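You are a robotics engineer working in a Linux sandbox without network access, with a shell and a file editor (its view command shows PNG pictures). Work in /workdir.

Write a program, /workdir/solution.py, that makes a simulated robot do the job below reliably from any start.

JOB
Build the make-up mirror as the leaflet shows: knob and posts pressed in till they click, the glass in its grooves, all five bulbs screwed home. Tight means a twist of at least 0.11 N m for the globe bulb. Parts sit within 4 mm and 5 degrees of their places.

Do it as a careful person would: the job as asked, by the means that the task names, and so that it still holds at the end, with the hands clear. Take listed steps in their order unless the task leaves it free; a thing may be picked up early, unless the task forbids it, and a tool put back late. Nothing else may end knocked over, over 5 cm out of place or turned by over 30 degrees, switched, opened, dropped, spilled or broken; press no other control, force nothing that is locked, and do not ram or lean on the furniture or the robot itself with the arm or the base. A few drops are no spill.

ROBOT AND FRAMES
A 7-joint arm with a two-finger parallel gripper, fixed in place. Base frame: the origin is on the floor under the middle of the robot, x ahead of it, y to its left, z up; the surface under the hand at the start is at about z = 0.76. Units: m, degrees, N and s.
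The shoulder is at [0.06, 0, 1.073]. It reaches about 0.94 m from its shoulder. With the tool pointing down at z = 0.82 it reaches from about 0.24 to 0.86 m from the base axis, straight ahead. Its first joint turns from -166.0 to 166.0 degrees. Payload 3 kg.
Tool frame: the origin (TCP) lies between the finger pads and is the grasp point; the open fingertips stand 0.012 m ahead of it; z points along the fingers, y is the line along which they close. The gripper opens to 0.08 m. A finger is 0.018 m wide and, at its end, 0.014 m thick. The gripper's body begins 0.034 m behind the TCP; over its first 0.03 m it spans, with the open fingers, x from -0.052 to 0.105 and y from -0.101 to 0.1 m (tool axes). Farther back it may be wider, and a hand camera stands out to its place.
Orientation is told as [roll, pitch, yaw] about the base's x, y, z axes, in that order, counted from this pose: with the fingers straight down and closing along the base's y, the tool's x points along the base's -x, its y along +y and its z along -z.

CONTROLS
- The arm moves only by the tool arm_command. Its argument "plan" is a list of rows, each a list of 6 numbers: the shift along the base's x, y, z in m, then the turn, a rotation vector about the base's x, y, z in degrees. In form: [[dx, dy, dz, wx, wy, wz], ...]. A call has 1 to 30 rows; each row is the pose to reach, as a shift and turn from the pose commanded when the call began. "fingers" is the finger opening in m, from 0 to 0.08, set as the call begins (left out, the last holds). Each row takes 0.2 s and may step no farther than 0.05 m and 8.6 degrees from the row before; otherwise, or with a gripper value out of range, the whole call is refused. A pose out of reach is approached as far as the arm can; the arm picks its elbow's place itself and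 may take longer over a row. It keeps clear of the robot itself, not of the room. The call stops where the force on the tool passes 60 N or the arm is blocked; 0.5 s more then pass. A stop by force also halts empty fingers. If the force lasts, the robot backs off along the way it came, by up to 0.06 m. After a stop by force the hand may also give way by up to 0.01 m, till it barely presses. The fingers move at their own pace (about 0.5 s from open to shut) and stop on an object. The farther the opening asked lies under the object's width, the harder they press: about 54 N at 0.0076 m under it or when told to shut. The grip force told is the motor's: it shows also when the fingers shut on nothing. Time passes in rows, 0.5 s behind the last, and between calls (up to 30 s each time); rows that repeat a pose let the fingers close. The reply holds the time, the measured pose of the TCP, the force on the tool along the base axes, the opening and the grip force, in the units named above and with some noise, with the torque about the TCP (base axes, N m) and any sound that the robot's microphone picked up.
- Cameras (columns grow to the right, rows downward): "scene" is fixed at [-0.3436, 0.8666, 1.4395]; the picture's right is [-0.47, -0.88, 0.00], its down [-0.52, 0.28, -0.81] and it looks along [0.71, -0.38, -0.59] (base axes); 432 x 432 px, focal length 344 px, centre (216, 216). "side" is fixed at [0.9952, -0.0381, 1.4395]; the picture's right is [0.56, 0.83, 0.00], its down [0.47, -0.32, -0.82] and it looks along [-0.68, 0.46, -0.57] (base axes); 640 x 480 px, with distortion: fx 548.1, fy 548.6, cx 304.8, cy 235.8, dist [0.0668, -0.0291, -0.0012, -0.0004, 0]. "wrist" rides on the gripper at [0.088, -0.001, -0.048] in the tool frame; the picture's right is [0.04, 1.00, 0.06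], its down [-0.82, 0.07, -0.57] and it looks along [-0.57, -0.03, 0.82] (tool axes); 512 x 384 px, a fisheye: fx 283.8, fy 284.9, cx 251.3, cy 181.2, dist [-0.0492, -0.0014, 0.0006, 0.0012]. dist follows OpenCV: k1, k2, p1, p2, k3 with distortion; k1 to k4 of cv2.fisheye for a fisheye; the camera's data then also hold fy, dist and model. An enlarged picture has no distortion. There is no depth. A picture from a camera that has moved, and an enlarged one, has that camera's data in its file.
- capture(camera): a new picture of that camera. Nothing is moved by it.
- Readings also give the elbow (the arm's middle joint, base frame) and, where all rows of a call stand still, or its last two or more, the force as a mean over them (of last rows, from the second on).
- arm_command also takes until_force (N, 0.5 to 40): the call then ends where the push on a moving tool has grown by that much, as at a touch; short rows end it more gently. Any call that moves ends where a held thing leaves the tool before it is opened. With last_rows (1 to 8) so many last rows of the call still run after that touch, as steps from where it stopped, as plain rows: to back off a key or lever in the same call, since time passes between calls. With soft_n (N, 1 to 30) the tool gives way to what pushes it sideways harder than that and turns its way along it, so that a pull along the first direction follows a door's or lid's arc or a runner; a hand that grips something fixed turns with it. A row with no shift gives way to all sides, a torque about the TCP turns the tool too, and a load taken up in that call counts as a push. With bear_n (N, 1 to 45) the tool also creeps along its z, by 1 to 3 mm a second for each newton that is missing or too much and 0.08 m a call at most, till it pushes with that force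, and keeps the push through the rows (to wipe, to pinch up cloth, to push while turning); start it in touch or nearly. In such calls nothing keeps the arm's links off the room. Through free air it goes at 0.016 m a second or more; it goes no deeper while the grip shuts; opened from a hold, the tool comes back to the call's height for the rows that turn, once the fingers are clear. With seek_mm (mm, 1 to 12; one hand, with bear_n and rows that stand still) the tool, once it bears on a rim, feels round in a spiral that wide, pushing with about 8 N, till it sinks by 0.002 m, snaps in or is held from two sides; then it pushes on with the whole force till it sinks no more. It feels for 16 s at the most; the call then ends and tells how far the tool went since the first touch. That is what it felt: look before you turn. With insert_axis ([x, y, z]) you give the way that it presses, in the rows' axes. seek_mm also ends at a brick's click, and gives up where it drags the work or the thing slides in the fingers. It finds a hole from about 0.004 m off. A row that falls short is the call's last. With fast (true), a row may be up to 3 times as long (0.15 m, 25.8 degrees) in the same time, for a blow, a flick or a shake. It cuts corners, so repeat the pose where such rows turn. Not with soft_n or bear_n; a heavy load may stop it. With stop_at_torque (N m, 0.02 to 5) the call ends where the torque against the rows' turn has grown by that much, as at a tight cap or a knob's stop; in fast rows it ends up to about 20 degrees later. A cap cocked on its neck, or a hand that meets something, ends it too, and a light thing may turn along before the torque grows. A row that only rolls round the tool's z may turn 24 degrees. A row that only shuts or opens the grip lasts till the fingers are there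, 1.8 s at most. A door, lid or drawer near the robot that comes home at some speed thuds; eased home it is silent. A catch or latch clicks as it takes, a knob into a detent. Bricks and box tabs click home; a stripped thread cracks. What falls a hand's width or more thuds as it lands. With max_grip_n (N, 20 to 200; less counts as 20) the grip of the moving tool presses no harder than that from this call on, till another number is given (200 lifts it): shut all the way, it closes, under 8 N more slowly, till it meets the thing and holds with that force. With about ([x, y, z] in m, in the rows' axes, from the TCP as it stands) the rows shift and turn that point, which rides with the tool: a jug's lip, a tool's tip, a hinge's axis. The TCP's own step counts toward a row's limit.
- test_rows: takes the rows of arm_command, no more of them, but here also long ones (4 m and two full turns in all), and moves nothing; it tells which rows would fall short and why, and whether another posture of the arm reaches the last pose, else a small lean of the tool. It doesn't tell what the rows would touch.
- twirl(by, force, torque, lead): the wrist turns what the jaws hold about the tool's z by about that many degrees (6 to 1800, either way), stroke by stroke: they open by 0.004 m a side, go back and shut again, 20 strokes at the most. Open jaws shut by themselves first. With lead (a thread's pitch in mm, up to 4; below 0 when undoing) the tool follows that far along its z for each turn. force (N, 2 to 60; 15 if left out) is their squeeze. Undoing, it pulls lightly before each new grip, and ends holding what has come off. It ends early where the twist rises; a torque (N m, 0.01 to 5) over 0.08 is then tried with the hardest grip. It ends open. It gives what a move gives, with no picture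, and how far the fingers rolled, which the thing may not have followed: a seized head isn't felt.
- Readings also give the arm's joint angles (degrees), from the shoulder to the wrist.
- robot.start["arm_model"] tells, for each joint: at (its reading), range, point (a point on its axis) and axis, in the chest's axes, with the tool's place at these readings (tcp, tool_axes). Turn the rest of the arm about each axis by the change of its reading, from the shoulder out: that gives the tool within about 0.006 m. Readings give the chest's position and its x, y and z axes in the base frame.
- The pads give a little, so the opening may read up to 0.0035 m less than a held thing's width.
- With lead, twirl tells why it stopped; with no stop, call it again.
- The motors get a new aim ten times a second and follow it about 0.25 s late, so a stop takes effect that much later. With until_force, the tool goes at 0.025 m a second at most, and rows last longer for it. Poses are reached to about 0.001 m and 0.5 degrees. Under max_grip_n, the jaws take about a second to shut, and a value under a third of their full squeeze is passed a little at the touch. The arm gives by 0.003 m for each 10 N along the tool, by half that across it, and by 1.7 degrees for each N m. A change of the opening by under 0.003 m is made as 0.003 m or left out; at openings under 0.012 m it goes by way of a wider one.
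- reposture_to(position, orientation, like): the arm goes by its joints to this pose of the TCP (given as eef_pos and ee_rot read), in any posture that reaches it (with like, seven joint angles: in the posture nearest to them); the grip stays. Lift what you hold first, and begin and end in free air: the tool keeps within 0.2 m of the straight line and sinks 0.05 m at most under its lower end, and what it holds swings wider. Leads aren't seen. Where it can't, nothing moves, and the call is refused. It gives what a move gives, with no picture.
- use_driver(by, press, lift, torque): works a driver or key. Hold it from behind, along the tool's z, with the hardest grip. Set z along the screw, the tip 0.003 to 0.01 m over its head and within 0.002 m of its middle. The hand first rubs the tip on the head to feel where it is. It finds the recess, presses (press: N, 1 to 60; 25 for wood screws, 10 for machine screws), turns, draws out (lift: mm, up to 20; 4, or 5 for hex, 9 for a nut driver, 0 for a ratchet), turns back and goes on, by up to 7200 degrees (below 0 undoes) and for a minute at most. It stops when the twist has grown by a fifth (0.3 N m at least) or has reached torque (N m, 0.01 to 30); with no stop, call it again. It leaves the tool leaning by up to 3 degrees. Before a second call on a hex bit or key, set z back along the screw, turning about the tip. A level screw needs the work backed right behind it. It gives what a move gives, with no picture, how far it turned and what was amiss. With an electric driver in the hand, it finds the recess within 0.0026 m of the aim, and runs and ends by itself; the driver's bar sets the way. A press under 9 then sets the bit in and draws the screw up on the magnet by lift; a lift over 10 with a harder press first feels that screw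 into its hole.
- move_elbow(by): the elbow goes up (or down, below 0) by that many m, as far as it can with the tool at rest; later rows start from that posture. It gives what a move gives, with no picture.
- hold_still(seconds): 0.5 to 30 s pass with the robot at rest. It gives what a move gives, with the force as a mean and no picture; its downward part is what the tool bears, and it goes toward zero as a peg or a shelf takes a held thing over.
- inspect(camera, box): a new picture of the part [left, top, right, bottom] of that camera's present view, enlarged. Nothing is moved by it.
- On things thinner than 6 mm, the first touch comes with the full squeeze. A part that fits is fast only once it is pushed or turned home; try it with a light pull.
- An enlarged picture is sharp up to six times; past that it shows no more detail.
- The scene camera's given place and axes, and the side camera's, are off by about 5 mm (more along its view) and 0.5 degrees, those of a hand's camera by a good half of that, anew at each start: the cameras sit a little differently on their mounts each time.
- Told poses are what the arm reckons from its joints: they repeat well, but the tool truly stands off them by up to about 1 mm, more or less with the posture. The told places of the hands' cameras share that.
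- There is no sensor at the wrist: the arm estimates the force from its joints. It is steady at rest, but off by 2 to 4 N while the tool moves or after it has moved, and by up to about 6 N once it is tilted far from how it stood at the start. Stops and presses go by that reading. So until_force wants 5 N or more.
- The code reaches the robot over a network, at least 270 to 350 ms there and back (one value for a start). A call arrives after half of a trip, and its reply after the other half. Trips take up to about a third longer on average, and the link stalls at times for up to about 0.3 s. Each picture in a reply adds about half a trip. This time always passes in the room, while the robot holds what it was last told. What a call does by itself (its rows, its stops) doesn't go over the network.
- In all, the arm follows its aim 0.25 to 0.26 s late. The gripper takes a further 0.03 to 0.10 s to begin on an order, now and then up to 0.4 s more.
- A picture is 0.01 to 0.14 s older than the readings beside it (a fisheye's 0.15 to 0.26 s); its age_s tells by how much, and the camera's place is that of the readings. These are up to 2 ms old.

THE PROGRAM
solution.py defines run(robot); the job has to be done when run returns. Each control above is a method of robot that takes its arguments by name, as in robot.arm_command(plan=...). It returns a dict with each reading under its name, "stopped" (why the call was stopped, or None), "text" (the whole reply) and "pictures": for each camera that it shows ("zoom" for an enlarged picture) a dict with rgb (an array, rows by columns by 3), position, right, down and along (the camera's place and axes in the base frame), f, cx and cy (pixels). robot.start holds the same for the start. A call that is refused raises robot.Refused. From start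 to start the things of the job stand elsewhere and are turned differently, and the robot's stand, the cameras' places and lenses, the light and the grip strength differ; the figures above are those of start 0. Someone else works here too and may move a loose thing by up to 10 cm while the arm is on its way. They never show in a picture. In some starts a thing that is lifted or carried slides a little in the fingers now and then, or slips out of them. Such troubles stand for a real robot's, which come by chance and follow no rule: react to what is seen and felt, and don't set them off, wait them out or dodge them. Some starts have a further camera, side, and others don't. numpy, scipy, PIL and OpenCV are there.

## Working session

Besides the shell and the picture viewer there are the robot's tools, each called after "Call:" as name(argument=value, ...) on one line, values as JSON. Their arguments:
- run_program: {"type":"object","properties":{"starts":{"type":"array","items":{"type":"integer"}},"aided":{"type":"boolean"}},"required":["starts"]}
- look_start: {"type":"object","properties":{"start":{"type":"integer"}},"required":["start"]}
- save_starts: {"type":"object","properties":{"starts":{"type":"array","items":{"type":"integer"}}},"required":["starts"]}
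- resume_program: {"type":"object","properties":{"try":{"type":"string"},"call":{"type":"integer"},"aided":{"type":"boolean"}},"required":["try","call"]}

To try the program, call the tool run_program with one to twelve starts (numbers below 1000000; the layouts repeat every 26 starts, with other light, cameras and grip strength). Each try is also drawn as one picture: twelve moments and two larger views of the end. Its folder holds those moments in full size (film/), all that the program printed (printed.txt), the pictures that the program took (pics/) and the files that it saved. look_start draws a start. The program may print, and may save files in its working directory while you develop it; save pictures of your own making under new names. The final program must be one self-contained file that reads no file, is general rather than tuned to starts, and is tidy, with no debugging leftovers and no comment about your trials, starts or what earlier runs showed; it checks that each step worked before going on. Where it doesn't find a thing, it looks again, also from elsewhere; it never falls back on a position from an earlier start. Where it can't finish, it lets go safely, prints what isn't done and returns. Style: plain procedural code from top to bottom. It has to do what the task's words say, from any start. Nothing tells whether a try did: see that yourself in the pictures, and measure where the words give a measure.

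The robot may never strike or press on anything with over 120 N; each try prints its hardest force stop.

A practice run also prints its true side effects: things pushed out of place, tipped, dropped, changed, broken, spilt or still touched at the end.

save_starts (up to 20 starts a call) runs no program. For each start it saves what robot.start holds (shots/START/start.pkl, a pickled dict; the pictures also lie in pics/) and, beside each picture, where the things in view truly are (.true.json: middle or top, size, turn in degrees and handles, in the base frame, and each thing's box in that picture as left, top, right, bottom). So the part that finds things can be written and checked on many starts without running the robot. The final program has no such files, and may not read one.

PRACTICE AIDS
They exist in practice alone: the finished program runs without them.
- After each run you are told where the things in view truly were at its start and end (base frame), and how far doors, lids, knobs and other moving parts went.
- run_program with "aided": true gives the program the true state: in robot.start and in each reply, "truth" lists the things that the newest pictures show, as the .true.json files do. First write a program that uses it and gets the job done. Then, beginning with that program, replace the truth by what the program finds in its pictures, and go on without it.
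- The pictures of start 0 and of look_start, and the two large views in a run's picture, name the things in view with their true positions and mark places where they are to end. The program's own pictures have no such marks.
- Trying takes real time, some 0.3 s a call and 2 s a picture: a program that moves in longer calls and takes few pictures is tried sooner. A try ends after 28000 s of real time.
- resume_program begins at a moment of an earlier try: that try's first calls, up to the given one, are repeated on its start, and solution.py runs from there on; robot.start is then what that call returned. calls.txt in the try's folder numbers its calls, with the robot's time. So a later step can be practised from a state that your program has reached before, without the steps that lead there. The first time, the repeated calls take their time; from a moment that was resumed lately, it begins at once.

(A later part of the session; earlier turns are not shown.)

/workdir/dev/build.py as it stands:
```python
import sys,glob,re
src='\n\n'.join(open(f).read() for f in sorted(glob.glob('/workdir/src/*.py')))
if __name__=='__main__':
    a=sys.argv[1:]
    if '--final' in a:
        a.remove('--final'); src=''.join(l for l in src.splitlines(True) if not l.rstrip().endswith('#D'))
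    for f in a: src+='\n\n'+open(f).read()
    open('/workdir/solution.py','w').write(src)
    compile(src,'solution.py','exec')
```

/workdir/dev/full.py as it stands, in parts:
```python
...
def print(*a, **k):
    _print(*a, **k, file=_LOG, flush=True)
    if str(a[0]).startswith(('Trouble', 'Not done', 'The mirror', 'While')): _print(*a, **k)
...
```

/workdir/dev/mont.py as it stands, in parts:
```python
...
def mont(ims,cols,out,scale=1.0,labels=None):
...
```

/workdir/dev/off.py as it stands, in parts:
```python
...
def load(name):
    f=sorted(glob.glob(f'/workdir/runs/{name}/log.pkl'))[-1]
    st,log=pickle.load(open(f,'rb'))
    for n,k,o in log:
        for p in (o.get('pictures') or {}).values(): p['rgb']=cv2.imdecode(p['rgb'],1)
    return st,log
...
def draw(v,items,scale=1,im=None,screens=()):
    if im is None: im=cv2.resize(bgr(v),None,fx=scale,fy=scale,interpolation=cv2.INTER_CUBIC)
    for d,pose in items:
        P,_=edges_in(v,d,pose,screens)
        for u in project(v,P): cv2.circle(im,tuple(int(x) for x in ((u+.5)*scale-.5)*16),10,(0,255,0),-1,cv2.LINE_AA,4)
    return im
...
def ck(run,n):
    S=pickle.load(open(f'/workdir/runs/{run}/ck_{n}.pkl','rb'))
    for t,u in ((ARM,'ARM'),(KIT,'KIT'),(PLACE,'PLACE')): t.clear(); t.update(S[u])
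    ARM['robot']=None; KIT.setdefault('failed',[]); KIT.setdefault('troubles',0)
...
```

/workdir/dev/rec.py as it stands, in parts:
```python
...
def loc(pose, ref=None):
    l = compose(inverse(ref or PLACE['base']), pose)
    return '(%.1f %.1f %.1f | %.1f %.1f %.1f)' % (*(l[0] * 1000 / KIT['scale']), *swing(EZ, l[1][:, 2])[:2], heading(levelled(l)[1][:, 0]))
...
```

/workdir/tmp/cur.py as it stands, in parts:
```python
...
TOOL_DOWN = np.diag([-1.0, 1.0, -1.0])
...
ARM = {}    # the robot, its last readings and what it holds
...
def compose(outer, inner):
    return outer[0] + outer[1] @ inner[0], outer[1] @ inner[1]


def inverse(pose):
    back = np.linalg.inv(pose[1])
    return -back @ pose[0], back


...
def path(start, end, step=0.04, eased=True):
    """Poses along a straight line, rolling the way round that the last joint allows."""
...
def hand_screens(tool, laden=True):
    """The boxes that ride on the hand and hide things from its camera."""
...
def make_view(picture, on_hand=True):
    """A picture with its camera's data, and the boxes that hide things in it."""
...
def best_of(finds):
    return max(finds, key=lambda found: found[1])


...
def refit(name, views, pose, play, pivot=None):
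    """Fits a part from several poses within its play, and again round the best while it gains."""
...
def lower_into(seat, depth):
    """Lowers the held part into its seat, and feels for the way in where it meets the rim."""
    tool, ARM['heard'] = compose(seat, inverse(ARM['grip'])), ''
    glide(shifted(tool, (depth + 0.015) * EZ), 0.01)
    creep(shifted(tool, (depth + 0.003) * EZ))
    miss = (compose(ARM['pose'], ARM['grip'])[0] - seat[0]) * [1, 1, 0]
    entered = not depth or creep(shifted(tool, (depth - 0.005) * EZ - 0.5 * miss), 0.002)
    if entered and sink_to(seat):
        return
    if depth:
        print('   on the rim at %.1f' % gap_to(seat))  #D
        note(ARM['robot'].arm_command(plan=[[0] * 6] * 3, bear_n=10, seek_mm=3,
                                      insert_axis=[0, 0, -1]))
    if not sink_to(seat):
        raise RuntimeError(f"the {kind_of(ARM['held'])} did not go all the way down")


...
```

```bash
cd /workdir && grep -n "hold_still" runs/048_start476492/calls.txt runs/048_start369549/calls.txt runs/048_start926795/calls.txt | cut -c1-200; ls runs/048_start663854/pics | sed -n '1,6p'; cat dev/rec.py | head -120; cat dev/full.py; cat dev/resume.py
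```

```text
runs/048_start476492/calls.txt:555:555 1553.0 s hold_still
runs/048_start476492/calls.txt:644:644 1843.1 s hold_still
runs/048_start476492/calls.txt:660:660 1877.5 s hold_still
runs/048_start476492/calls.txt:779:779 2233.1 s hold_still
runs/048_start369549/calls.txt:216:216 500.3 s hold_still
runs/048_start369549/calls.txt:742:742 2281.8 s hold_still
runs/048_start926795/calls.txt:84:84 196.0 s hold_still
runs/048_start926795/calls.txt:94:94 220.2 s hold_still
runs/048_start926795/calls.txt:710:710 1940.2 s hold_still
000_scene.json
000_scene.png
000_side.json
000_side.png
000_wrist.json
000_wrist.png
# ---- dev recorder
import pickle as _pk, time as _time
class Rec:
    def __init__(s, robot):
        s.r = robot; s.start = robot.start; s.Refused = robot.Refused; s.log = []; s.t0=_time.time()
    def __getattr__(s, name):
        def call(**kw):
            try: out = getattr(s.r, name)(**kw)
            except s.Refused as e:
                s.log.append((name, kw, {'refused': str(e)})); raise
            o = dict(out)
            if o.get('pictures'):
                o['pictures'] = {k: dict(p, rgb=cv2.imencode('.png', p['rgb'])[1]) for k, p in o['pictures'].items()}
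            s.log.append((name, kw, o))
            return out
        return call
    def save(s):
        _pk.dump((s.start, s.log), open('log.pkl', 'wb'))
np.set_printoptions(precision=2, suppress=True, linewidth=200)
def levelled(pose):
    return pose[0], turn(swing(pose[1][:, 2], EZ)) @ pose[1]
def loc(pose, ref=None):
    l = compose(inverse(ref or PLACE['base']), pose)
    return '(%.1f %.1f %.1f | %.1f %.1f %.1f)' % (*(l[0] * 1000 / KIT['scale']), *swing(EZ, l[1][:, 2])[:2], heading(levelled(l)[1][:, 0]))
def checkpoint(tag):
    r = ARM['robot']
    if r is None: return
    st = dict(ARM={k: v for k, v in ARM.items() if k != 'robot'}, KIT=dict(KIT), PLACE=dict(PLACE))
    st['ARM']['lens'] = dict(ARM['lens'], rgb=np.zeros((384, 512, 0), np.uint8), tone=None)
    n = sum('refused' not in o for _, _, o in r.log) + globals().get('CALL0', 0)
    _pk.dump(st, open('ck_%d.pkl' % n, 'wb'))
    t = [o['time_s'] for _, _, o in r.log if 'time_s' in o]
    print('== %s: call %d, t %.0f, real %.0f' % (tag, n, t[-1] if t else 0, _time.time() - r.t0))
SHOWN = [0]
def show(name, views, found, drawing):
    if not isinstance(ARM['robot'], Rec): return
    ims = []
    for v in views[-3:]:
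        im = np.ascontiguousarray(v['rgb'][..., ::-1])
        P, _ = edges_in(v, drawing, found[0], screens_but(name))
        for u in project(v, P): cv2.circle(im, tuple(int(x) for x in u * 16), 14, (0, 255, 0), -1, cv2.LINE_AA, 4)
        ims.append(cv2.resize(im, (512, 512))[::-1, ::-1])
    SHOWN[0] += 1
    cv2.imwrite('f%03d_%s_%02d.jpg' % (SHOWN[0], name.replace(' ', ''), found[1] * 100), np.hstack(ims))
def snap_shot(tag):
    if not globals().get('SNAP'): return
    p = compose(ARM['pose'], ARM['grip'])
    v = close_view(p[0], 0.05)
    SHOWN[0] += 1
    cv2.imwrite('f%03d_%s.jpg' % (SHOWN[0], tag), v['rgb'][::-1, ::-1, ::-1])
def resume(robot, blob):
    import base64, zlib
    st = _pk.loads(zlib.decompress(base64.b64decode(blob)))
    ARM.update(st['ARM'], robot=robot); KIT.update(st['KIT']); PLACE.update(st['PLACE']); KIT.setdefault('failed', []); KIT.setdefault('troubles',0)
    if 'eef_pos' in robot.start: print('resumed; pose off', (np.array(robot.start['eef_pos']) - ARM['pose'][0]) * 1000)

def vs_truth(name, pose):
    r = ARM['robot']
    T = [t for _, _, o in getattr(r, 'log', [])[-3:] for t in (o.get('truth') or []) if t['name'].endswith(kind_of(name)) and 'centre' in t]
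    if not T: return ''
    c = on_part(pose, {'base': 20.1, 'knob': 9.2, 'post': 77.5, 'glass': 60, 'rail': 18.1, 'bulb': -10.5}[kind_of(name)] * EZ)
    t = min(T[::-1], key=lambda t: length(t['centre'] - c))
    return 'truth-est %s tilt %d/%.0f' % (np.round((t['centre'] - c) * 1000, 1), t['tilt'], tilt_of(pose[1][:, 2]))
def truth_now(*names, cam='scene'):
    T = ARM['robot'].capture(camera=cam).get('truth') or []
    return ' '.join('%s%s y%d t%d' % (t['name'].split()[-1], (np.array(t['centre']) * 1000).astype(int), t['yaw'], t['tilt']) for t in T if t['name'].split()[-1] in names)
def spin_truth():
    T=ARM['robot'].log[-1][2].get('truth') or []
    r=[t for t in T if t['name'].endswith('rail')]; b=[t for t in T if t['name'].endswith('bulb')]
    if not (r and b): return ''
    b=min(b,key=lambda t:length(t['centre']-ARM['pose'][0]))
    return 'rail %d rel %d off %s'%(r[0]['yaw'],wrapped(b['yaw']-r[0]['yaw']),np.round((b['centre']-ARM['pose'][0])*1000))
class Enough(BaseException): pass
def drop(shift=(0,0,0), tip=(0,0,0)):
    """dev: lets the held part fall, after a shift (mm) and a tip (deg) in the base's axes"""
    B=PLACE['base'][1]; glide((ARM['aim'][0]+B@shift*MM, turn(B@tip)@ARM['aim'][1]),.02)
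    follow([ARM['aim']]+[shifted(ARM['aim'],.03*EZ)]*6,fingers=.08); set_fingers(0); get_clear(); checkpoint('dropped')
def until(count):
    global make_fast
    inner=make_fast
    def make_fast(name):
        inner(name)
        if len(KIT['fast'])>count: raise Enough
    try: keep_building()
    except Enough: pass
_run = run
_print = print
_LOG = open('dev.txt', 'w')
def print(*a, **k):
    _print(*a, **k, file=_LOG, flush=True)
    if str(a[0]).startswith(('Trouble', 'Not done', 'The mirror', 'While')): _print(*a, **k)
def run(robot):
    robot = Rec(robot)
    try: _run(robot)
    finally:
        robot.save(); checkpoint('end')
# usage: python dev/resume.py runs/012_start0 CALL 'python statements'   -> builds solution.py
import sys,zlib,base64,os
d,n,code=sys.argv[1:4]
blob=base64.b64encode(zlib.compress(open(f'/workdir/{d}/ck_{n}.pkl','rb').read())).decode()
body=''.join('        '+l+'\n' for l in code.split('\n'))
open('/workdir/tmp/x.py','w').write(f"SNAP=1\nCALL0={n}\nBLOB='{blob}'\ndef run(robot):\n    robot=Rec(robot)\n    resume(robot,BLOB)\n    try:\n{body}    finally:\n        robot.save()\n")
os.system('cd /workdir && python dev/build.py dev/rec.py tmp/x.py')
```

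```bash
cd /workdir && python dev/build.py dev/rec.py dev/full.py
```

```text
(no output)
```

Call:
run_program(starts=[663854,476492], aided=true)

```text
start 663854: the program ran to its end; ended at 2031 s after 718 calls; force stops 0; side effects: none; picture: runs/049_start663854/film.png
truly, at the start (base frame, m): mirror base middle [0.36, 0.662, 0.777], turned -51.0 degrees; mirror glass middle [0.094, 0.832, 0.818], turned 37.0 degrees; bulb rail middle [0.41, 0.367, 0.775], turned -51.0 degrees; dimmer knob middle [0.18, 0.682, 0.766], turned -34.0 degrees; grooved post middle [0.273, 0.822, 0.836], turned 129.0 degrees; grooved post middle [0.497, 0.544, 0.836], turned 129.0 degrees; globe bulb middle [0.609, 0.31, 0.765], turned 175.0 degrees; globe bulb middle [0.485, 0.429, 0.788], turned -51.0 degrees; globe bulb middle [0.201, 0.537, 0.769], turned -158.0 degrees; globe bulb middle [0.653, 0.538, 0.765], turned 95.0 degrees; globe bulb middle [0.616, 0.515, 0.767], turned -159.0 degrees
truly, at the end (base frame, m): mirror base middle [0.321, 0.636, 0.777], turned -68.0 degrees; mirror glass middle [0.34, 0.643, 0.847], turned -68.0 degrees; bulb rail middle [0.341, 0.643, 0.929], turned 112.0 degrees; dimmer knob middle [0.292, 0.624, 0.795], turned -104.0 degrees; grooved post middle [0.375, 0.559, 0.844], turned 112.0 degrees; grooved post middle [0.306, 0.729, 0.844], turned 112.0 degrees; globe bulb middle [0.341, 0.643, 0.962], turned -100.0 degrees; globe bulb middle [0.298, 0.751, 0.962], turned 139.0 degrees; globe bulb middle [0.319, 0.697, 0.962], turned 99.0 degrees; globe bulb middle [0.363, 0.589, 0.962], turned 12.0 degrees; globe bulb middle [0.384, 0.536, 0.962], turned 162.0 degrees
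truly, parts that move: upper vanity chest drawer slides from 0 (shut) to 150 (open) mm: 0 at the start, 0 to 0 on the way, 0 at the end; swing mirror turns from -15 (shut) to 18 (open) degrees: 0 at the start, 0 to 0 on the way, 0 at the end; lower vanity chest drawer slides from 0 (shut) to 150 (open) mm: 0 at the start, 0 to 0 on the way, 0 at the end
Trouble: the knob is not where it was
The mirror is built.

start 476492: the program ran to its end; ended at 2169 s after 733 calls; force stops 0; side effects: none; picture: runs/049_start476492/film.png
truly, at the start (base frame, m): mirror base middle [0.237, 0.574, 0.778], turned -49.0 degrees; mirror glass middle [-0.013, 0.729, 0.819], turned -49.0 degrees; bulb rail middle [0.298, 0.28, 0.776], turned -49.0 degrees; dimmer knob middle [-0.004, 0.591, 0.766], turned -31.0 degrees; grooved post middle [0.145, 0.732, 0.837], turned 131.0 degrees; grooved post middle [0.379, 0.46, 0.837], turned 131.0 degrees; globe bulb middle [0.425, 0.237, 0.776], turned -96.0 degrees; globe bulb middle [0.14, 0.48, 0.771], turned -98.0 degrees; globe bulb middle [0.32, 0.403, 0.788], turned -49.0 degrees; globe bulb middle [0.614, 0.364, 0.766], turned 165.0 degrees; globe bulb middle [0.403, 0.562, 0.766], turned 177.0 degrees; face wash tube cap middle [0.551, 0.246, 0.785], turned 129.0 degrees; face wash tube middle [0.618, 0.3, 0.769], turned 129.0 degrees
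truly, at the end (base frame, m): mirror base middle [0.238, 0.577, 0.778], turned -49.0 degrees; mirror glass middle [0.254, 0.591, 0.848], turned -49.0 degrees; bulb rail middle [0.253, 0.591, 0.931], turned 131.0 degrees; dimmer knob middle [0.214, 0.557, 0.796], turned 0.0 degrees; grooved post middle [0.314, 0.521, 0.845], turned 131.0 degrees; grooved post middle [0.194, 0.66, 0.845], turned 131.0 degrees; globe bulb middle [0.292, 0.547, 0.964], turned -123.0 degrees; globe bulb middle [0.215, 0.634, 0.964], turned 176.0 degrees; globe bulb middle [0.177, 0.678, 0.964], turned 10.0 degrees; globe bulb middle [0.33, 0.503, 0.964], turned -156.0 degrees; globe bulb middle [0.253, 0.591, 0.964], turned 80.0 degrees; face wash tube cap middle [0.546, 0.238, 0.785], turned 121.0 degrees
truly, parts that move: upper vanity chest drawer slides from 0 (shut) to 150 (open) mm: 0 at the start, 0 to 0 on the way, 0 at the end; swing mirror turns from -15 (shut) to 18 (open) degrees: 0 at the start, 0 to 0 on the way, 0 at the end; lower vanity chest drawer slides from 0 (shut) to 150 (open) mm: 0 at the start, 0 to 0 on the way, 0 at the end
Trouble: the fingers met something beside the bulb
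Trouble: the fingers met something beside the bulb
The mirror is built.
```

```bash
cd /workdir && sed -n '255,312p' runs/048_start663854/calls.txt | awk '{printf "%s:%s:%s ", $1, $2, substr($4,1,4)}'; echo; grep -c "capture\|inspect" runs/048_start663854/calls.txt; for n in 262 283 310 377 381 420; do echo -n "$n->"; head -$n runs/048_start663854/calls.txt | grep -c "capture\|inspect"; done; ls runs/048_start663854/pics | sed -n '200,206p'; cat dev/mont.py
```

```text
255:584.8:arm_ 256:585.1:insp 257:587.9:arm_ 258:590.1:arm_ 259:591.4:arm_ 260:595.9:arm_ 261:599.5:arm_ 262:601.0:repo 263:605.3:arm_ 264:606.9:repo 265:607.3:insp 266:607.8:insp 267:609.3:insp 268:609.9:insp 269:612.3:arm_ 270:612.7:insp 271:613.3:insp 272:613.8:insp 273:615.4:arm_ 274:615.8:insp 275:616.4:insp 276:616.9:insp 277:621.8:arm_ 278:623.5:arm_ 279:625.2:arm_ 280:626.9:arm_ 281:633.3:arm_ 282:634.7:arm_ 283:636.6:hold 284:639.6:arm_ 285:642.8:arm_ 286:645.9:arm_ 287:647.9:arm_ 288:650.0:arm_ 289:651.2:repo 290:652.5:arm_ 291:653.9:repo 292:654.4:insp 293:654.9:insp 294:656.2:insp 295:656.8:insp 296:659.8:arm_ 297:660.2:insp 298:660.8:insp 299:661.3:insp 300:662.8:arm_ 301:663.2:insp 302:663.7:insp 303:664.3:insp 304:666.7:arm_ 305:668.4:arm_ 306:670.1:arm_ 307:672.1:arm_ 308:675.6:arm_ 309:677.2:arm_ 310:679.1:hold 311:682.2:arm_ 312:685.4:arm_ 
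237
262->74
283->84
310->94
377->121
381->121
420->136
359_wrist.png
364_wrist.json
364_wrist.png
366_wrist.json
366_wrist.png
368_wrist.json
368_wrist.png
import sys,cv2,numpy as np
def mont(ims,cols,out,scale=1.0,labels=None):
    ims=[cv2.imread(i) if isinstance(i,str) else i for i in ims]
    ims=[cv2.resize(i,None,fx=scale,fy=scale,interpolation=cv2.INTER_AREA if scale<1 else cv2.INTER_CUBIC) for i in ims]
    h=max(i.shape[0] for i in ims); w=max(i.shape[1] for i in ims)
    rows=(len(ims)+cols-1)//cols
    M=np.zeros((rows*h,cols*w,3),np.uint8)
    for k,i in enumerate(ims):
        if i.ndim==2: i=cv2.cvtColor(i,cv2.COLOR_GRAY2BGR)
        M[k//cols*h:k//cols*h+i.shape[0],k%cols*w:k%cols*w+i.shape[1]]=i
        if labels: cv2.putText(M,str(labels[k]),(k%cols*w+3,k//cols*h+14),0,0.5,(0,255,255),1)
    cv2.imwrite(out,M)
if __name__=='__main__':
    fs=sys.argv[4:]
    mont(fs,int(sys.argv[2]),sys.argv[1],float(sys.argv[3]),[f.split('/')[-3][-9:]+'/'+f.split('/')[-1][:-4] for f in fs])
```

```bash
cd /workdir && grep -n -B7 -A3 "^Trouble" runs/049_start476492/dev.txt | cut -c1-200
```

```text
173-   offset bulb 5 (0.3 0.1 0.3 | -4.1 3.5 0.2) 0.92 truth-est [ 1.3 -0.5  0.6] tilt 0/5
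174-== bulb 5 fast: call 549, t 1546, real 2154
175-   grasp bulb 4 5.1 (402.1 152.1 13.5 | -19.1 6.0 72.7)
176-   travel: share 0.02 ends 30.0 18.7, 4 stops
177-   locate bulb 4 (401.4 151.8 12.1 | -69.5 19.9 75.9) change (-1.1 0.6 1.0 | -1.2 2.1 0.2) 0.87 
178-   grasp bulb 4 4.6 (401.4 151.8 12.1 | -19.2 5.5 74.0)
179-   locate bulb 4 (401.3 151.6 11.4 | -68.3 20.0 76.0) change (0.6 -0.0 -0.4 | 0.3 -1.1 0.3) 0.84 
180:Trouble: the fingers met something beside the bulb
181-== TROUBLE: call 564, t 1587, real 2190
182-   grasp bulb 3 7.4 (380.7 -83.4 16.8 | 9.1 17.8 -27.2)
183-   locate bulb 3 (378.1 -83.5 17.5 | 33.0 65.4 -10.9) change (-0.6 -1.3 -2.3 | -1.0 -20.2 14.2) 0.86 
--
205-   rail (-0.3 -0.7 0.3 | 0.0 -0.0 0.4) 0.86
206-   offset bulb 3 (0.3 0.1 0.6 | -0.4 0.6 -0.0) 0.87 truth-est [ 0.1 -0.2  0.3] tilt 0/1
207-== bulb 3 fast: call 634, t 1864, real 2494
208-   grasp bulb 4 7.7 (401.6 150.6 11.4 | 0.0 0.0 103.5)
209-   locate bulb 4 (401.5 150.2 11.7 | -69.7 19.7 76.8) change (-0.4 0.0 -0.3 | -0.6 1.3 0.5) 0.82 
210-   grasp bulb 4 7.7 (401.5 150.2 11.7 | -7.0 7.2 44.2)
211-   locate bulb 4 (401.3 150.4 11.3 | -68.2 20.3 76.3) change (0.5 0.3 0.1 | 0.7 -1.4 -0.0) 0.83 
212:Trouble: the fingers met something beside the bulb
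213-== TROUBLE: call 649, t 1899, real 2521
214-   grasp bulb 4 7.7 (401.3 150.4 11.3 | 0.0 0.0 103.4)
215-   locate bulb 4 (401.9 150.2 12.3 | -66.0 21.2 75.4) change (-0.9 -0.7 0.2 | 1.1 -1.9 -0.1) 0.78 
```

```bash
cd /workdir && P=runs/048_start663854/pics; python dev/mont.py tmp/m.jpg 5 0.62 $P/265_zoom.png $P/267_zoom.png $P/274_zoom.png $P/275_zoom.png $P/276_zoom.png $P/292_zoom.png $P/294_zoom.png $P/301_zoom.png $P/302_zoom.png $P/303_zoom.png; ls $P | grep png | sed -n '72,100p' | tr '\n' ' '
```

```text
278_zoom.png 279_zoom.png 287_zoom.png 288_zoom.png 289_zoom.png 292_zoom.png 302_zoom.png 303_zoom.png 304_zoom.png 305_zoom.png 307_zoom.png 308_zoom.png 309_zoom.png 311_zoom.png 312_zoom.png 313_zoom.png 330_zoom.png 331_zoom.png 332_zoom.png 333_zoom.png 335_zoom.png 336_zoom.png 337_zoom.png 339_zoom.png 340_zoom.png 341_zoom.png 355_wrist.png 357_wrist.png 359_wrist.png [ WARN:0@0.012] global loadsave.cpp:275 findDecoder imread_('runs/048_start663854/pics/265_zoom.png'): can't open/read file: check file path/integrity
[ WARN:0@0.012] global loadsave.cpp:275 findDecoder imread_('runs/048_start663854/pics/267_zoom.png'): can't open/read file: check file path/integrity
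[ WARN:0@0.012] global loadsave.cpp:275 findDecoder imread_('runs/048_start663854/pics/274_zoom.png'): can't open/read file: check file path/integrity
[ WARN:0@0.012] global loadsave.cpp:275 findDecoder imread_('runs/048_start663854/pics/275_zoom.png'): can't open/read file: check file path/integrity
[ WARN:0@0.012] global loadsave.cpp:275 findDecoder imread_('runs/048_start663854/pics/276_zoom.png'): can't open/read file: check file path/integrity
[ WARN:0@0.025] global loadsave.cpp:275 findDecoder imread_('runs/048_start663854/pics/294_zoom.png'): can't open/read file: check file path/integrity
[ WARN:0@0.025] global loadsave.cpp:275 findDecoder imread_('runs/048_start663854/pics/301_zoom.png'): can't open/read file: check file path/integrity
Traceback (most recent call last):
  File "/workdir/dev/mont.py", line 15, in <module>
    mont(fs,int(sys.argv[2]),sys.argv[1],float(sys.argv[3]),[f.split('/')[-3][-9:]+'/'+f.split('/')[-1][:-4] for f in fs])
    ~~~~^^^^^^^^^^^^^^^^^^^^^^^^^^^^^^^^^^^^^^^^^^^^^^^^^^^^^^^^^^^^^^^^^^^^^^^^^^^^^^^^^^^^^^^^^^^^^^^^^^^^^^^^^^^^^^^^^^
  File "/workdir/dev/mont.py", line 4, in mont
    ims=[cv2.resize(i,None,fx=scale,fy=scale,interpolation=cv2.INTER_AREA if scale<1 else cv2.INTER_CUBIC) for i in ims]
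         ~~~~~~~~~~^^^^^^^^^^^^^^^^^^^^^^^^^^^^^^^^^^^^^^^^^^^^^^^^^^^^^^^^^^^^^^^^^^^^^^^^^^^^^^^^^^^^^^^
cv2.error: OpenCV(4.12.0) /io/opencv/modules/imgproc/src/resize.cpp:4208: error: (-215:Assertion failed) !ssize.empty() in function 'resize'
```

View /workdir/tmp/m.jpg

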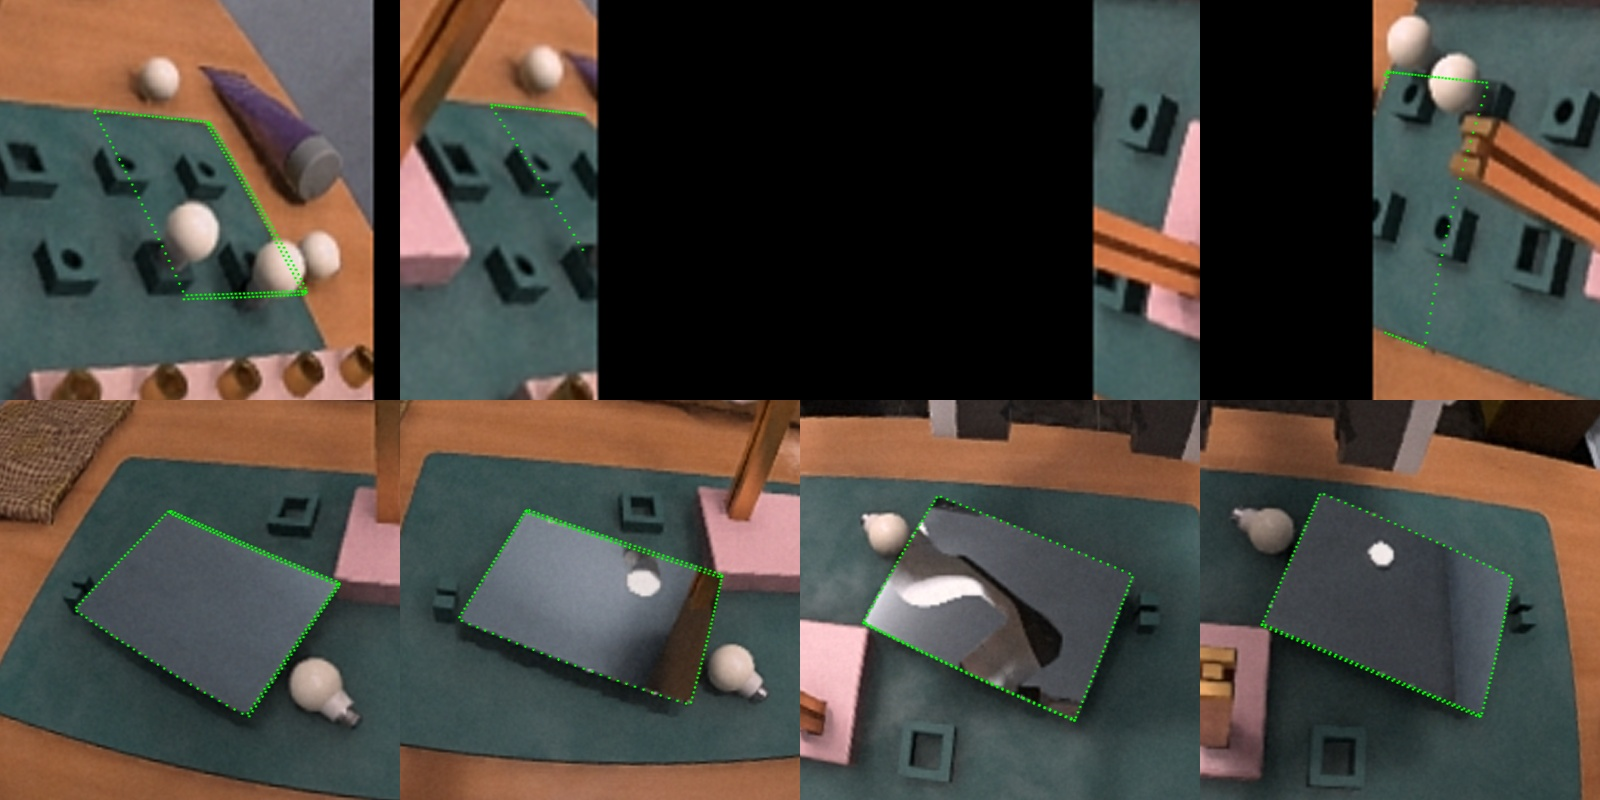

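```bash
cd /workdir && P=runs/048_start663854/pics; python dev/mont.py tmp/m2.jpg 5 0.62 $P/302_zoom.png $P/304_zoom.png $P/311_zoom.png $P/312_zoom.png $P/313_zoom.png $P/330_zoom.png $P/332_zoom.png $P/339_zoom.png $P/340_zoom.png $P/341_zoom.png; ls $P | grep png | sed -n '100,150p' | tr '\n' ' '; cat dev/off.py
```

```text
359_wrist.png 364_wrist.png 366_wrist.png 368_wrist.png 372_wrist.png 374_wrist.png 376_wrist.png 379_wrist.png 381_wrist.png 383_wrist.png 388_wrist.png 390_wrist.png 392_wrist.png 394_wrist.png 397_wrist.png 401_zoom.png 402_zoom.png 403_zoom.png 404_zoom.png 406_zoom.png 407_zoom.png 408_zoom.png 410_zoom.png 411_zoom.png 412_zoom.png 427_wrist.png 429_wrist.png 431_wrist.png 435_wrist.png 437_wrist.png 439_wrist.png 443_wrist.png 445_wrist.png 447_wrist.png 450_wrist.png 452_wrist.png 454_wrist.png 460_wrist.png 462_wrist.png 464_wrist.png 466_wrist.png 469_wrist.png 473_zoom.png 474_zoom.png 475_zoom.png 476_zoom.png 479_zoom.png 480_zoom.png 481_zoom.png 483_zoom.png 484_zoom.png # offline helpers: exec this
import sys,pickle,glob,time,types
sys.path.insert(0,'/workdir/dev')
import build
open('/workdir/tmp/cur.py','w').write(build.src)
exec(compile(build.src,'/workdir/tmp/cur.py','exec'))
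from mont import mont
from lst import things
np.set_printoptions(precision=2,suppress=True,linewidth=200)
def fake(start): wake(types.SimpleNamespace(start=start))
def shot(s):
    st=pickle.load(open(f'/workdir/shots/{s}/start.pkl','rb')); fake(st); return st
def load(name):
    f=sorted(glob.glob(f'/workdir/runs/{name}/log.pkl'))[-1]
    st,log=pickle.load(open(f,'rb'))
    for n,k,o in log:
        for p in (o.get('pictures') or {}).values(): p['rgb']=cv2.imdecode(p['rgb'],1)
    return st,log
def views_of(name):
    """all views of a run, and the union of truths (first seen)"""
    st,log=load(name); fake(st); V=[]; T=list(st.get('truth',[]))
    for i,(n,k,o) in enumerate(log):
        if 'eef_pos' in o: note(o)
        for c,p in (o.get('pictures') or {}).items():
            v=make_view(p,k.get('camera')=='wrist'); v.update(call=i+1,tool=ARM['pose'],width=ARM['width'],truth=o.get('truth')); V.append(v)
        for t in o.get('truth') or []:
            if not any(t['name']==u['name'] and length(np.subtract(t.get('centre',0),u.get('centre',0)))<0.01 for u in T): T.append(t)
    return V,T
bgr=lambda v:np.ascontiguousarray(v['rgb'][...,::-1])
def draw(v,items,scale=1,im=None,screens=()):
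    if im is None: im=cv2.resize(bgr(v),None,fx=scale,fy=scale,interpolation=cv2.INTER_CUBIC)
    for d,pose in items:
        P,_=edges_in(v,d,pose,screens)
        for u in project(v,P): cv2.circle(im,tuple(int(x) for x in ((u+.5)*scale-.5)*16),10,(0,255,0),-1,cv2.LINE_AA,4)
    return im
def crop(v,items,point,r,size=256,gamma=1):
    u=project(v,point); h=v['focal'][0]*r/length(point-eye_of(v)[0]); k=size/2/h
    im=cv2.warpAffine(bgr(v),np.array([[k,0,size/2-k*u[0]],[0,k,size/2-k*u[1]]]),(size,size),flags=cv2.INTER_CUBIC)
    if gamma!=1: im=(255*(im/255.)**gamma).astype(np.uint8)
    for d,pose in items:
        P,_=edges_in(v,d,pose,())
        for q in (project(v,P)-u)*k+size/2: cv2.circle(im,tuple(int(x) for x in q*16),10,(0,255,0),-1,cv2.LINE_AA,4)
    return np.ascontiguousarray(im[::-1,::-1])
def tr(T,n): return [t for t in T if t['name'].endswith(n)]
def tpose(t): return np.array([*t['centre'][:2],t['foot_top_z'][0]]),turn(t['yaw']*EZ)
SETS=['011_start%d'%s for s in (0,1,2,3,4)]+['010_start5']+['011_start%d'%s for s in (7,10,11,13,17,18)]
def setup(n):
    V,T=views_of(n)
    KIT['scale'],ARM['mount'],B=pickle.load(open('/workdir/tmp/cal.pkl','rb'))[n]
    B=(B[0],turn(heading(B[1][:,0])*EZ))
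    return V,T,B,V[0:12:3]+V[12:17]
exec(open('/workdir/dev/rec.py').read())
def state(run,n):
    st=pickle.load(open(f'/workdir/runs/{run}/ck_{n}.pkl','rb')); ARM['mount']=st['ARM']['mount']; KIT.update(st['KIT']); PLACE.update(st['PLACE'])
def dimfit(items,p,sig,reaches=(1,.7,.5,.4,.3,.3)):
    """items(p) -> list of (view, drawing, pose); drawings must keep their point count for small changes"""
    p=np.array(p,float); p0=p.copy(); sig=np.array(sig,float)
    def pts(p,eyes=None):
        o=[];E=[]
        for k,(v,d,pose) in enumerate(items(p)):
            eye=eyes[k] if eyes else (eye_of(v)[0]-pose[0])@pose[1]/(KIT['scale']*MM); e=d(eye); E.append(eye)
            o.append((v,on_part(pose,e[:,:3]),e[:,3:]@pose[1].T))
        return o,E
    for r in reaches:
        A,E=pts(p); D=[pts(p+np.eye(len(p))[i]*sig[i]*1e-5,E)[0] for i in range(len(p))]; R=[]
        for k,(v,P,Wy) in enumerate(A):
            s=in_sight(v,P); sd,off,gr,cl=search_edges(v,P[s],Wy[s],r)
            R.append(np.c_[np.array([((d[k][1]-P)[s]*sd).sum(1)*1e8 for d in D]).T,off,cl/(.1+gr**2)])
        R=np.vstack(R); J,off,cl=R[:,:-2],R[:,-2],R[:,-1]; d=np.zeros(len(p))
        for _ in range(6):
            e=J@d-off; w=cl/(1+(e/(.3*r))**2); d=np.linalg.solve(J.T*w@J+np.eye(len(p)),J.T*w@off-(p-p0)/sig)
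        p=p+d*sig
    return p,np.sqrt((w*e*e).sum()/w.sum())
def views2(name,start=None):
    st,log=load(name); fake(st if 'arm_model' in st and 'wrist' in st.get('pictures',{}) else pickle.load(open('/workdir/shots/%d/start.pkl'%(int(name.split('start')[1])%26),'rb'))); V=[]
    for i,(n,k,o) in enumerate(log):
        if 'eef_pos' in o: note(o)
        for c,p in (o.get('pictures') or {}).items():
            v=make_view(p,k.get('camera')=='wrist'); v.update(call=i+1,tool=ARM['pose'],width=ARM['width'],truth=o.get('truth')); V.append(v)
    return V
def st(n):
    a,k,p=pickle.load(open('/workdir/tmp/st_%s.pkl'%n,'rb'))
    for t,u in ((ARM,a),(KIT,k),(PLACE,p)): t.clear(); t.update(u)
    ARM['robot']=None; KIT.setdefault('failed',[]); KIT.setdefault('troubles',0)
STS=(0,1,2,3,4,5,7,10,11,13,17,18)
tl=lambda g: 'none' if g is None else loc((g[0],g[1]@TOOL_DOWN)).split('|')[1]
import re
def held_views(run,kind):
    """(name, checkpoint state, in-hand views, pose by the pick's grip) for each pick of a kind in a run"""
    V=views2(run)
    for name,ck in re.findall(r'== (%s[ \d]*) held: call (\d+)'%kind,open(f'/workdir/runs/{run}/printed.txt').read()):
        S=pickle.load(open(f'/workdir/runs/{run}/ck_{ck}.pkl','rb')); state(run,ck); grip=S['ARM']['grip']
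        skip={'glass':4,'rail':4,'bulb':3}.get(kind,2)
        vs=[v for v in V if v['call']>int(ck)][skip:skip+len(SPOTS[kind])]
        if vs and not vs[0]['model']: yield name,S,vs,compose(vs[0]['tool'],grip)
def hand_views(run,kind):
    """in-hand picture sets of a run: (name, views, true pose-ish dict); found as runs of len(SPOTS) zooms while a thing of the kind is gripped"""
    st,log=load(run); V={v['call']:v for v in views2(run)}; cks=sorted(int(f.split('_')[-1][:-4]) for f in glob.glob(f'/workdir/runs/{run}/ck_*.pkl')); state(run,cks[0]); n=len(SPOTS[kind])
    for c in V:
        if all(c+j in V for j in range(n)) and c-1 not in V and V[c]['width']<.006 and c+n not in V: yield [V[c+j] for j in range(n)]
def ck(run,n):
    S=pickle.load(open(f'/workdir/runs/{run}/ck_{n}.pkl','rb'))
    for t,u in ((ARM,'ARM'),(KIT,'KIT'),(PLACE,'PLACE')): t.clear(); t.update(S[u])
    ARM['robot']=None; KIT.setdefault('failed',[]); KIT.setdefault('troubles',0)
def why(pose,laden=None):
    """which obstacle limits a pose"""
    laden=bool(ARM['held']) if laden is None else laden
    out={}
    for name,pts in [('room',KIT['room'])]+[(n,on_part(p,skin_of(kind_of(n)))) for n,p in PLACE.items() if n!=ARM['held']]:
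        out[name]=round(float(leeway([pose],ARM['width'],cKDTree(pts),laden)[0]),1)
    k=min(out,key=out.get)
    return k,out[k],'slack %.0f'%postures([pose])[1][0]
```

View /workdir/tmp/m2.jpg

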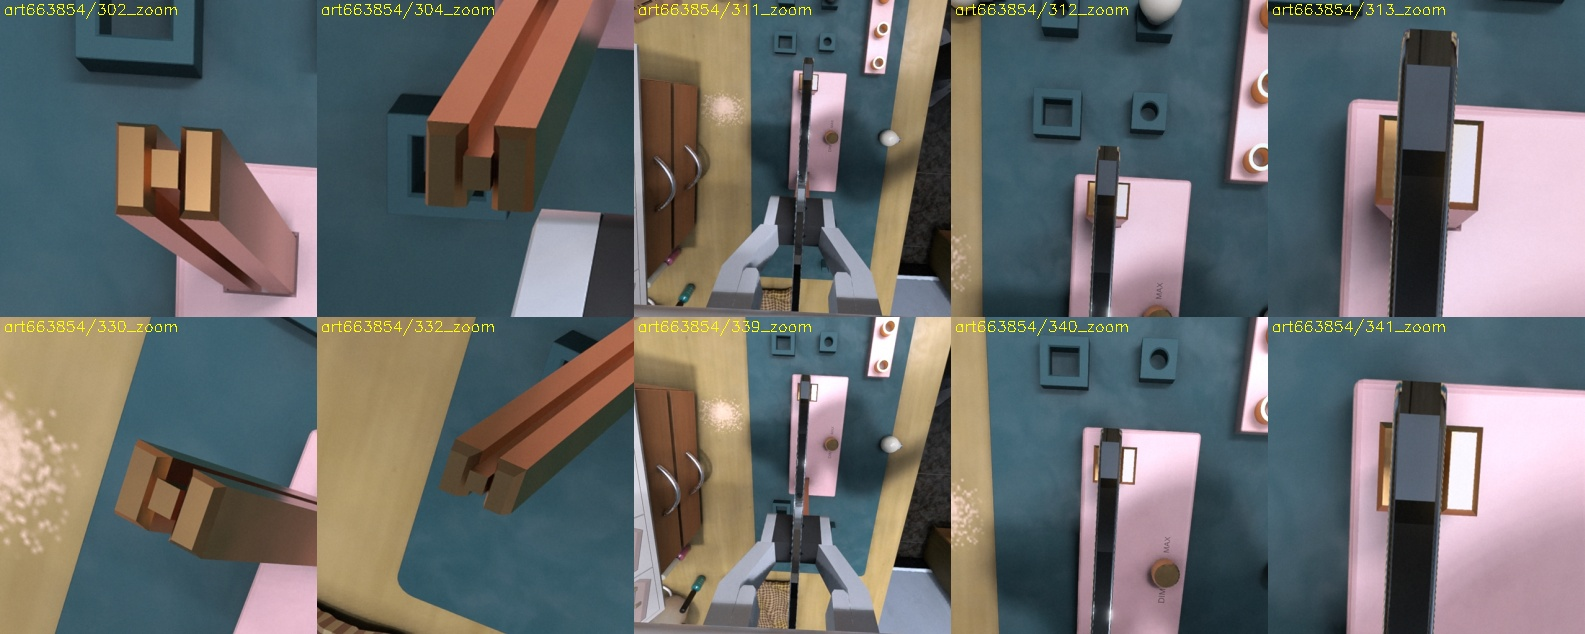

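```bash
cd /workdir && grep -n "glass" runs/049_start663854/dev.txt | cut -c1-180; cat runs/048_start663854/pics/311_zoom.json | tr -d ' \n' | cut -c1-600; echo; cat > tmp/g1.py <<'EOF'
exec(open('/workdir/dev/off.py').read())
import json
n=int(re.search(r'== glass held: call (\d+)',open('runs/049_start663854/dev.txt').read()).group(1))
ck('049_start663854',n)
def pic(k):
    p=json.load(open(f'runs/048_start663854/pics/{k}_zoom.json')); p['rgb']=cv2.imread(f'runs/048_start663854/pics/{k}_zoom.png')[...,::-1].copy()
    return p
grip0=ARM['grip']
def vs(ks):
    V=[make_view(pic(k)) for k in ks]
    tool=compose(V[-1]['told'],inverse(ARM['camera'])); ARM['pose']=tool
    return [dict(v,told=V[-1]['told'],screens=hand_screens(tool,laden=False)) for v in V],tool
ims=[]
grip=grip0
for ks in ([307,308,309,311,312,313],[335,336,337,339,340,341],[406,407,408,410,411,412],[479,480,481,483,484,485]):
    V,tool=vs(ks)
    pose=compose(tool,grip)
    play=[1, 0.4, 0.3, 0.5, 1, 0.5]
    found,match=refit('glass',V,pose,play,tool)
    print(ks[0],'tool',loc((tool[0],tool[1]@TOOL_DOWN)),'narrow',loc(found,compose(tool,grip0)),'%.2f'%match)
    w=refit('glass',V,pose,np.multiply(play,[2,1,2.5,1,2,1]),tool)
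    print('   wide',loc(w[0],compose(tool,grip0)),'%.2f'%w[1])
    w2=refit('glass',V,pose,[3,.4,3,.5,3,.5],tool)
    print('   wider',loc(w2[0],compose(tool,grip0)),'%.2f'%w2[1])
    if match<.7: found,match=best_of([(found,match+.03),w])
    grip=compose(inverse(tool),found)
    ims+=[draw(v,[(glass_edges,found)]) for v in V[3:]]
mont(ims[:9],3,'tmp/m3.jpg',0.8)
EOF
python tmp/g1.py
```

```text
55:   grasp glass 3.9 (-292.0 -52.8 108.3 | 20.0 -0.4 -91.2)
56:   locate glass (-292.2 -62.5 -0.8 | -0.0 -0.0 88.8) change (-0.7 -0.0 -0.0 | -0.0 0.0 0.1) 0.88 
57:   grasp glass 3.8 (-292.0 -53.5 108.2 | 20.0 -0.4 -91.2)
58:   locate glass (-292.2 -62.5 -0.8 | -0.0 -0.0 88.8) change (0.0 -0.0 -0.1 | -0.0 0.0 0.0) 0.84 
60:== glass held: call 315, t 717, real 937
63:   in hand glass (0.8 2.2 0.2 | 1.2 -0.1 0.2) 0.72 truth-est [-0.3 -0.5  0.6] tilt 0/2
64:   lowered glass (0.6 0.3 -0.9 | 0.0 -0.1 -0.1) [-0.5 -3.2 -0.3] 
65:   offset glass (0.0 0.0 -4.1 | 0.0 0.1 -0.1) 0.89 truth-est [-0.1 -0.8  4.3] tilt 0/0
66:== glass fast: call 347, t 770, real 1015
{"position":[0.3911,0.5946,1.1308],"right":[-0.7439,-0.6684,-0.0022],"down":[-0.657,0.7305,0.186],"along":[-0.1227,0.1399,-0.9826],"f":277.4,"cx":278.4,"cy":211.2,"age_s":0.214}

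307 tool (9.3 22.4 292.4 | 0.2 -20.0 -179.7) narrow (4.3 -2.0 -0.3 | -0.9 -2.3 0.2) 0.68
   wide (4.4 -2.2 -2.5 | -0.9 -5.8 0.3) 0.88
   wider (4.2 -2.1 -0.7 | -0.9 -5.8 0.3) 0.88
335 tool (16.2 22.5 293.2 | 1.0 -13.8 179.8) narrow (3.0 -2.2 -2.6 | -0.9 -5.4 0.3) 0.89
   wide (3.0 -2.2 -2.6 | -0.9 -5.4 0.3) 0.89
   wider (3.4 -2.2 -7.5 | -0.9 -5.4 0.3) 0.88
406 tool (17.6 22.5 293.5 | 1.0 -14.5 -179.8) narrow (4.9 -2.3 -2.4 | -1.0 -6.0 0.3) 0.88
   wide (4.9 -2.3 -2.5 | -1.0 -6.0 0.3) 0.88
   wider (5.0 -2.2 -3.0 | -0.9 -6.0 0.3) 0.88
479 tool (16.9 22.3 292.8 | 1.1 -13.8 -179.8) narrow (2.8 -2.2 -2.6 | -0.9 -5.3 0.3) 0.89
   wide (2.8 -2.2 -2.6 | -0.9 -5.3 0.3) 0.89
   wider (2.8 -2.2 -2.8 | -0.9 -5.3 0.3) 0.89
```

View /workdir/tmp/m3.jpg

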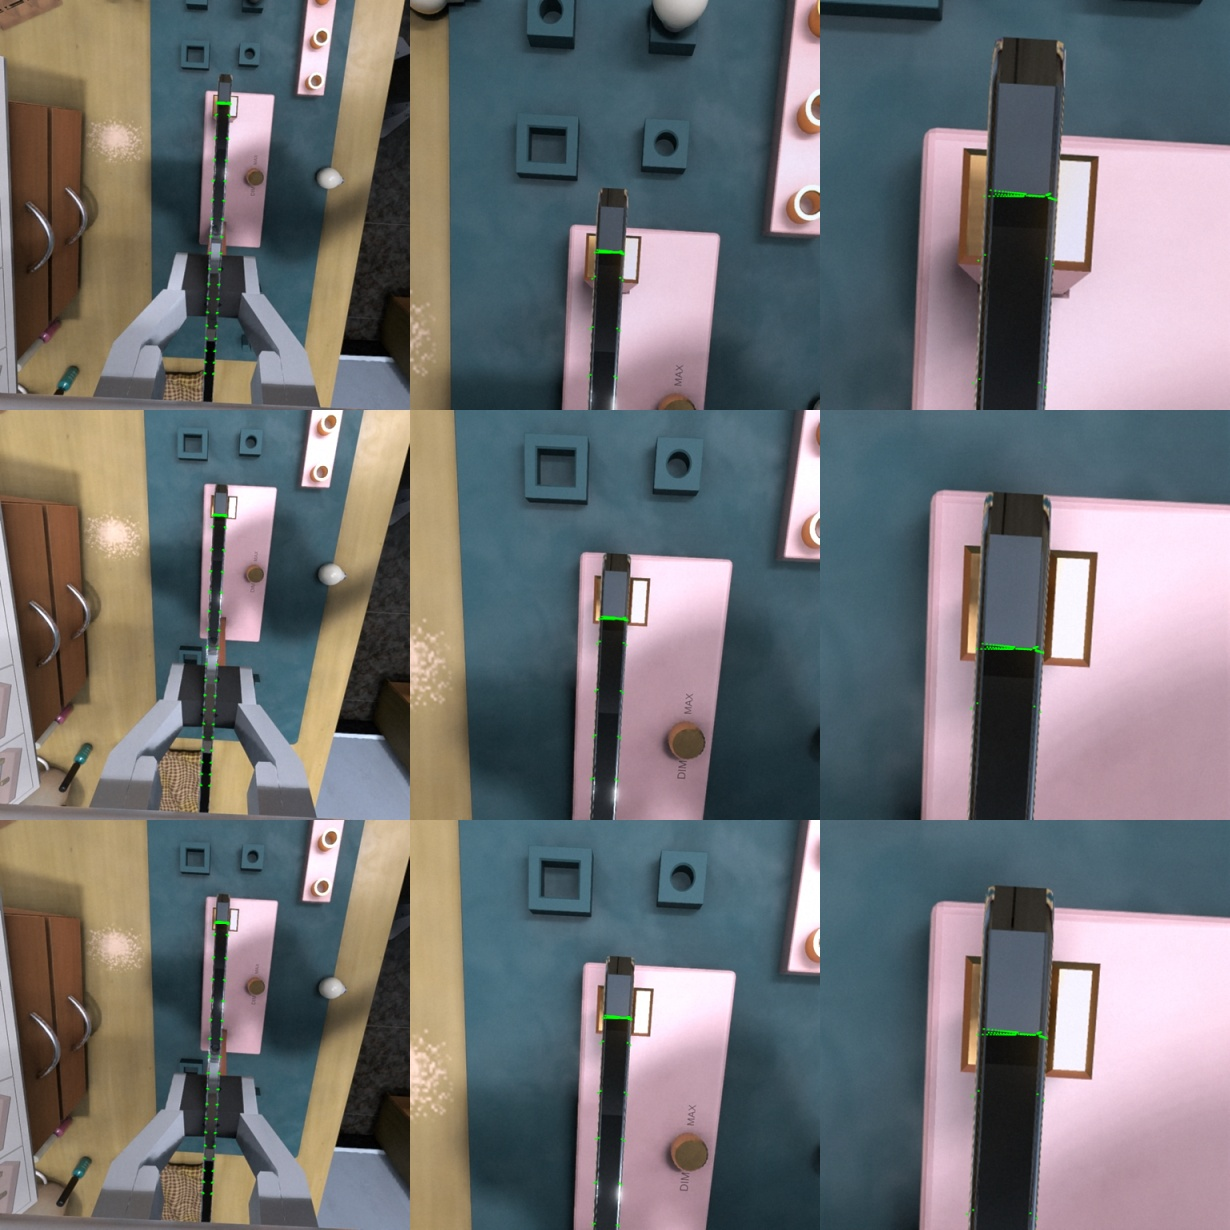

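```bash
cd /workdir
cat > tmp/g2.py <<'EOF'
exec(open('/workdir/dev/off.py').read())
import os,json
D=[]
for d in sorted(glob.glob('runs/04[2-9]_start*'))+sorted(glob.glob('runs/03[45]_start*')):
    run=d[5:]
    if not os.path.exists(d+'/dev.txt') or not os.path.exists(d+'/log.pkl'): continue
    txt=open(d+'/dev.txt').read()
    m=re.search(r'== glass held: call (\d+)',txt); e=re.search(r'== glass fast: call (\d+)',txt)
    if not m or not e: continue
    n,e=int(m.group(1)),int(e.group(1))
    st,log=pickle.load(open(d+'/log.pkl','rb')); log=[l for l in log if 'refused' not in l[2]]
    S=pickle.load(open(f'{d}/ck_{n}.pkl','rb'))
    seq=''.join('i' if l[0]=='inspect' else '.' for l in log[n:e])
    mm=list(re.finditer(r'(?<=\.)iii(?=\.)',seq))
    if len(mm)<2: continue
    pics=[log[n+k][2]['pictures']['zoom'] for q in mm[:2] for k in range(q.start(),q.end())]
    line_=[l for l in txt[m.end():].split('\n') if 'in hand glass' in l][0]
    rim='on the rim' in txt[m.end():txt.index('== glass fast')]
    S['KIT']['room']=np.zeros((0,3))
    D.append((run,S,pics,log[n+mm[1].start()-1][2],line_.strip()[14:60],rim))
pickle.dump(D,open('tmp/glassD.pkl','wb')); print(len(D))
EOF
python tmp/g2.py; cat dev/ed.py
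```

```text
65
def sub(f,a,b):
    p='/workdir/src/'+f+'.py'; s=open(p).read(); assert s.count(a)==1,(f,a[:60],s.count(a)); open(p,'w').write(s.replace(a,b))
def func(f,name,new):
    """replaces a top-level function"""
    import re
    p='/workdir/src/'+f+'.py'; s=open(p).read(); a=s.index('def %s('%name); m=re.search(r'\n\n\n',s[a:]); b=a+m.start()+1 if m else len(s)
    open(p,'w').write(s[:a]+new.strip('\n')+'\n'+s[b:] if new else s[:a]+s[b+2:])
```

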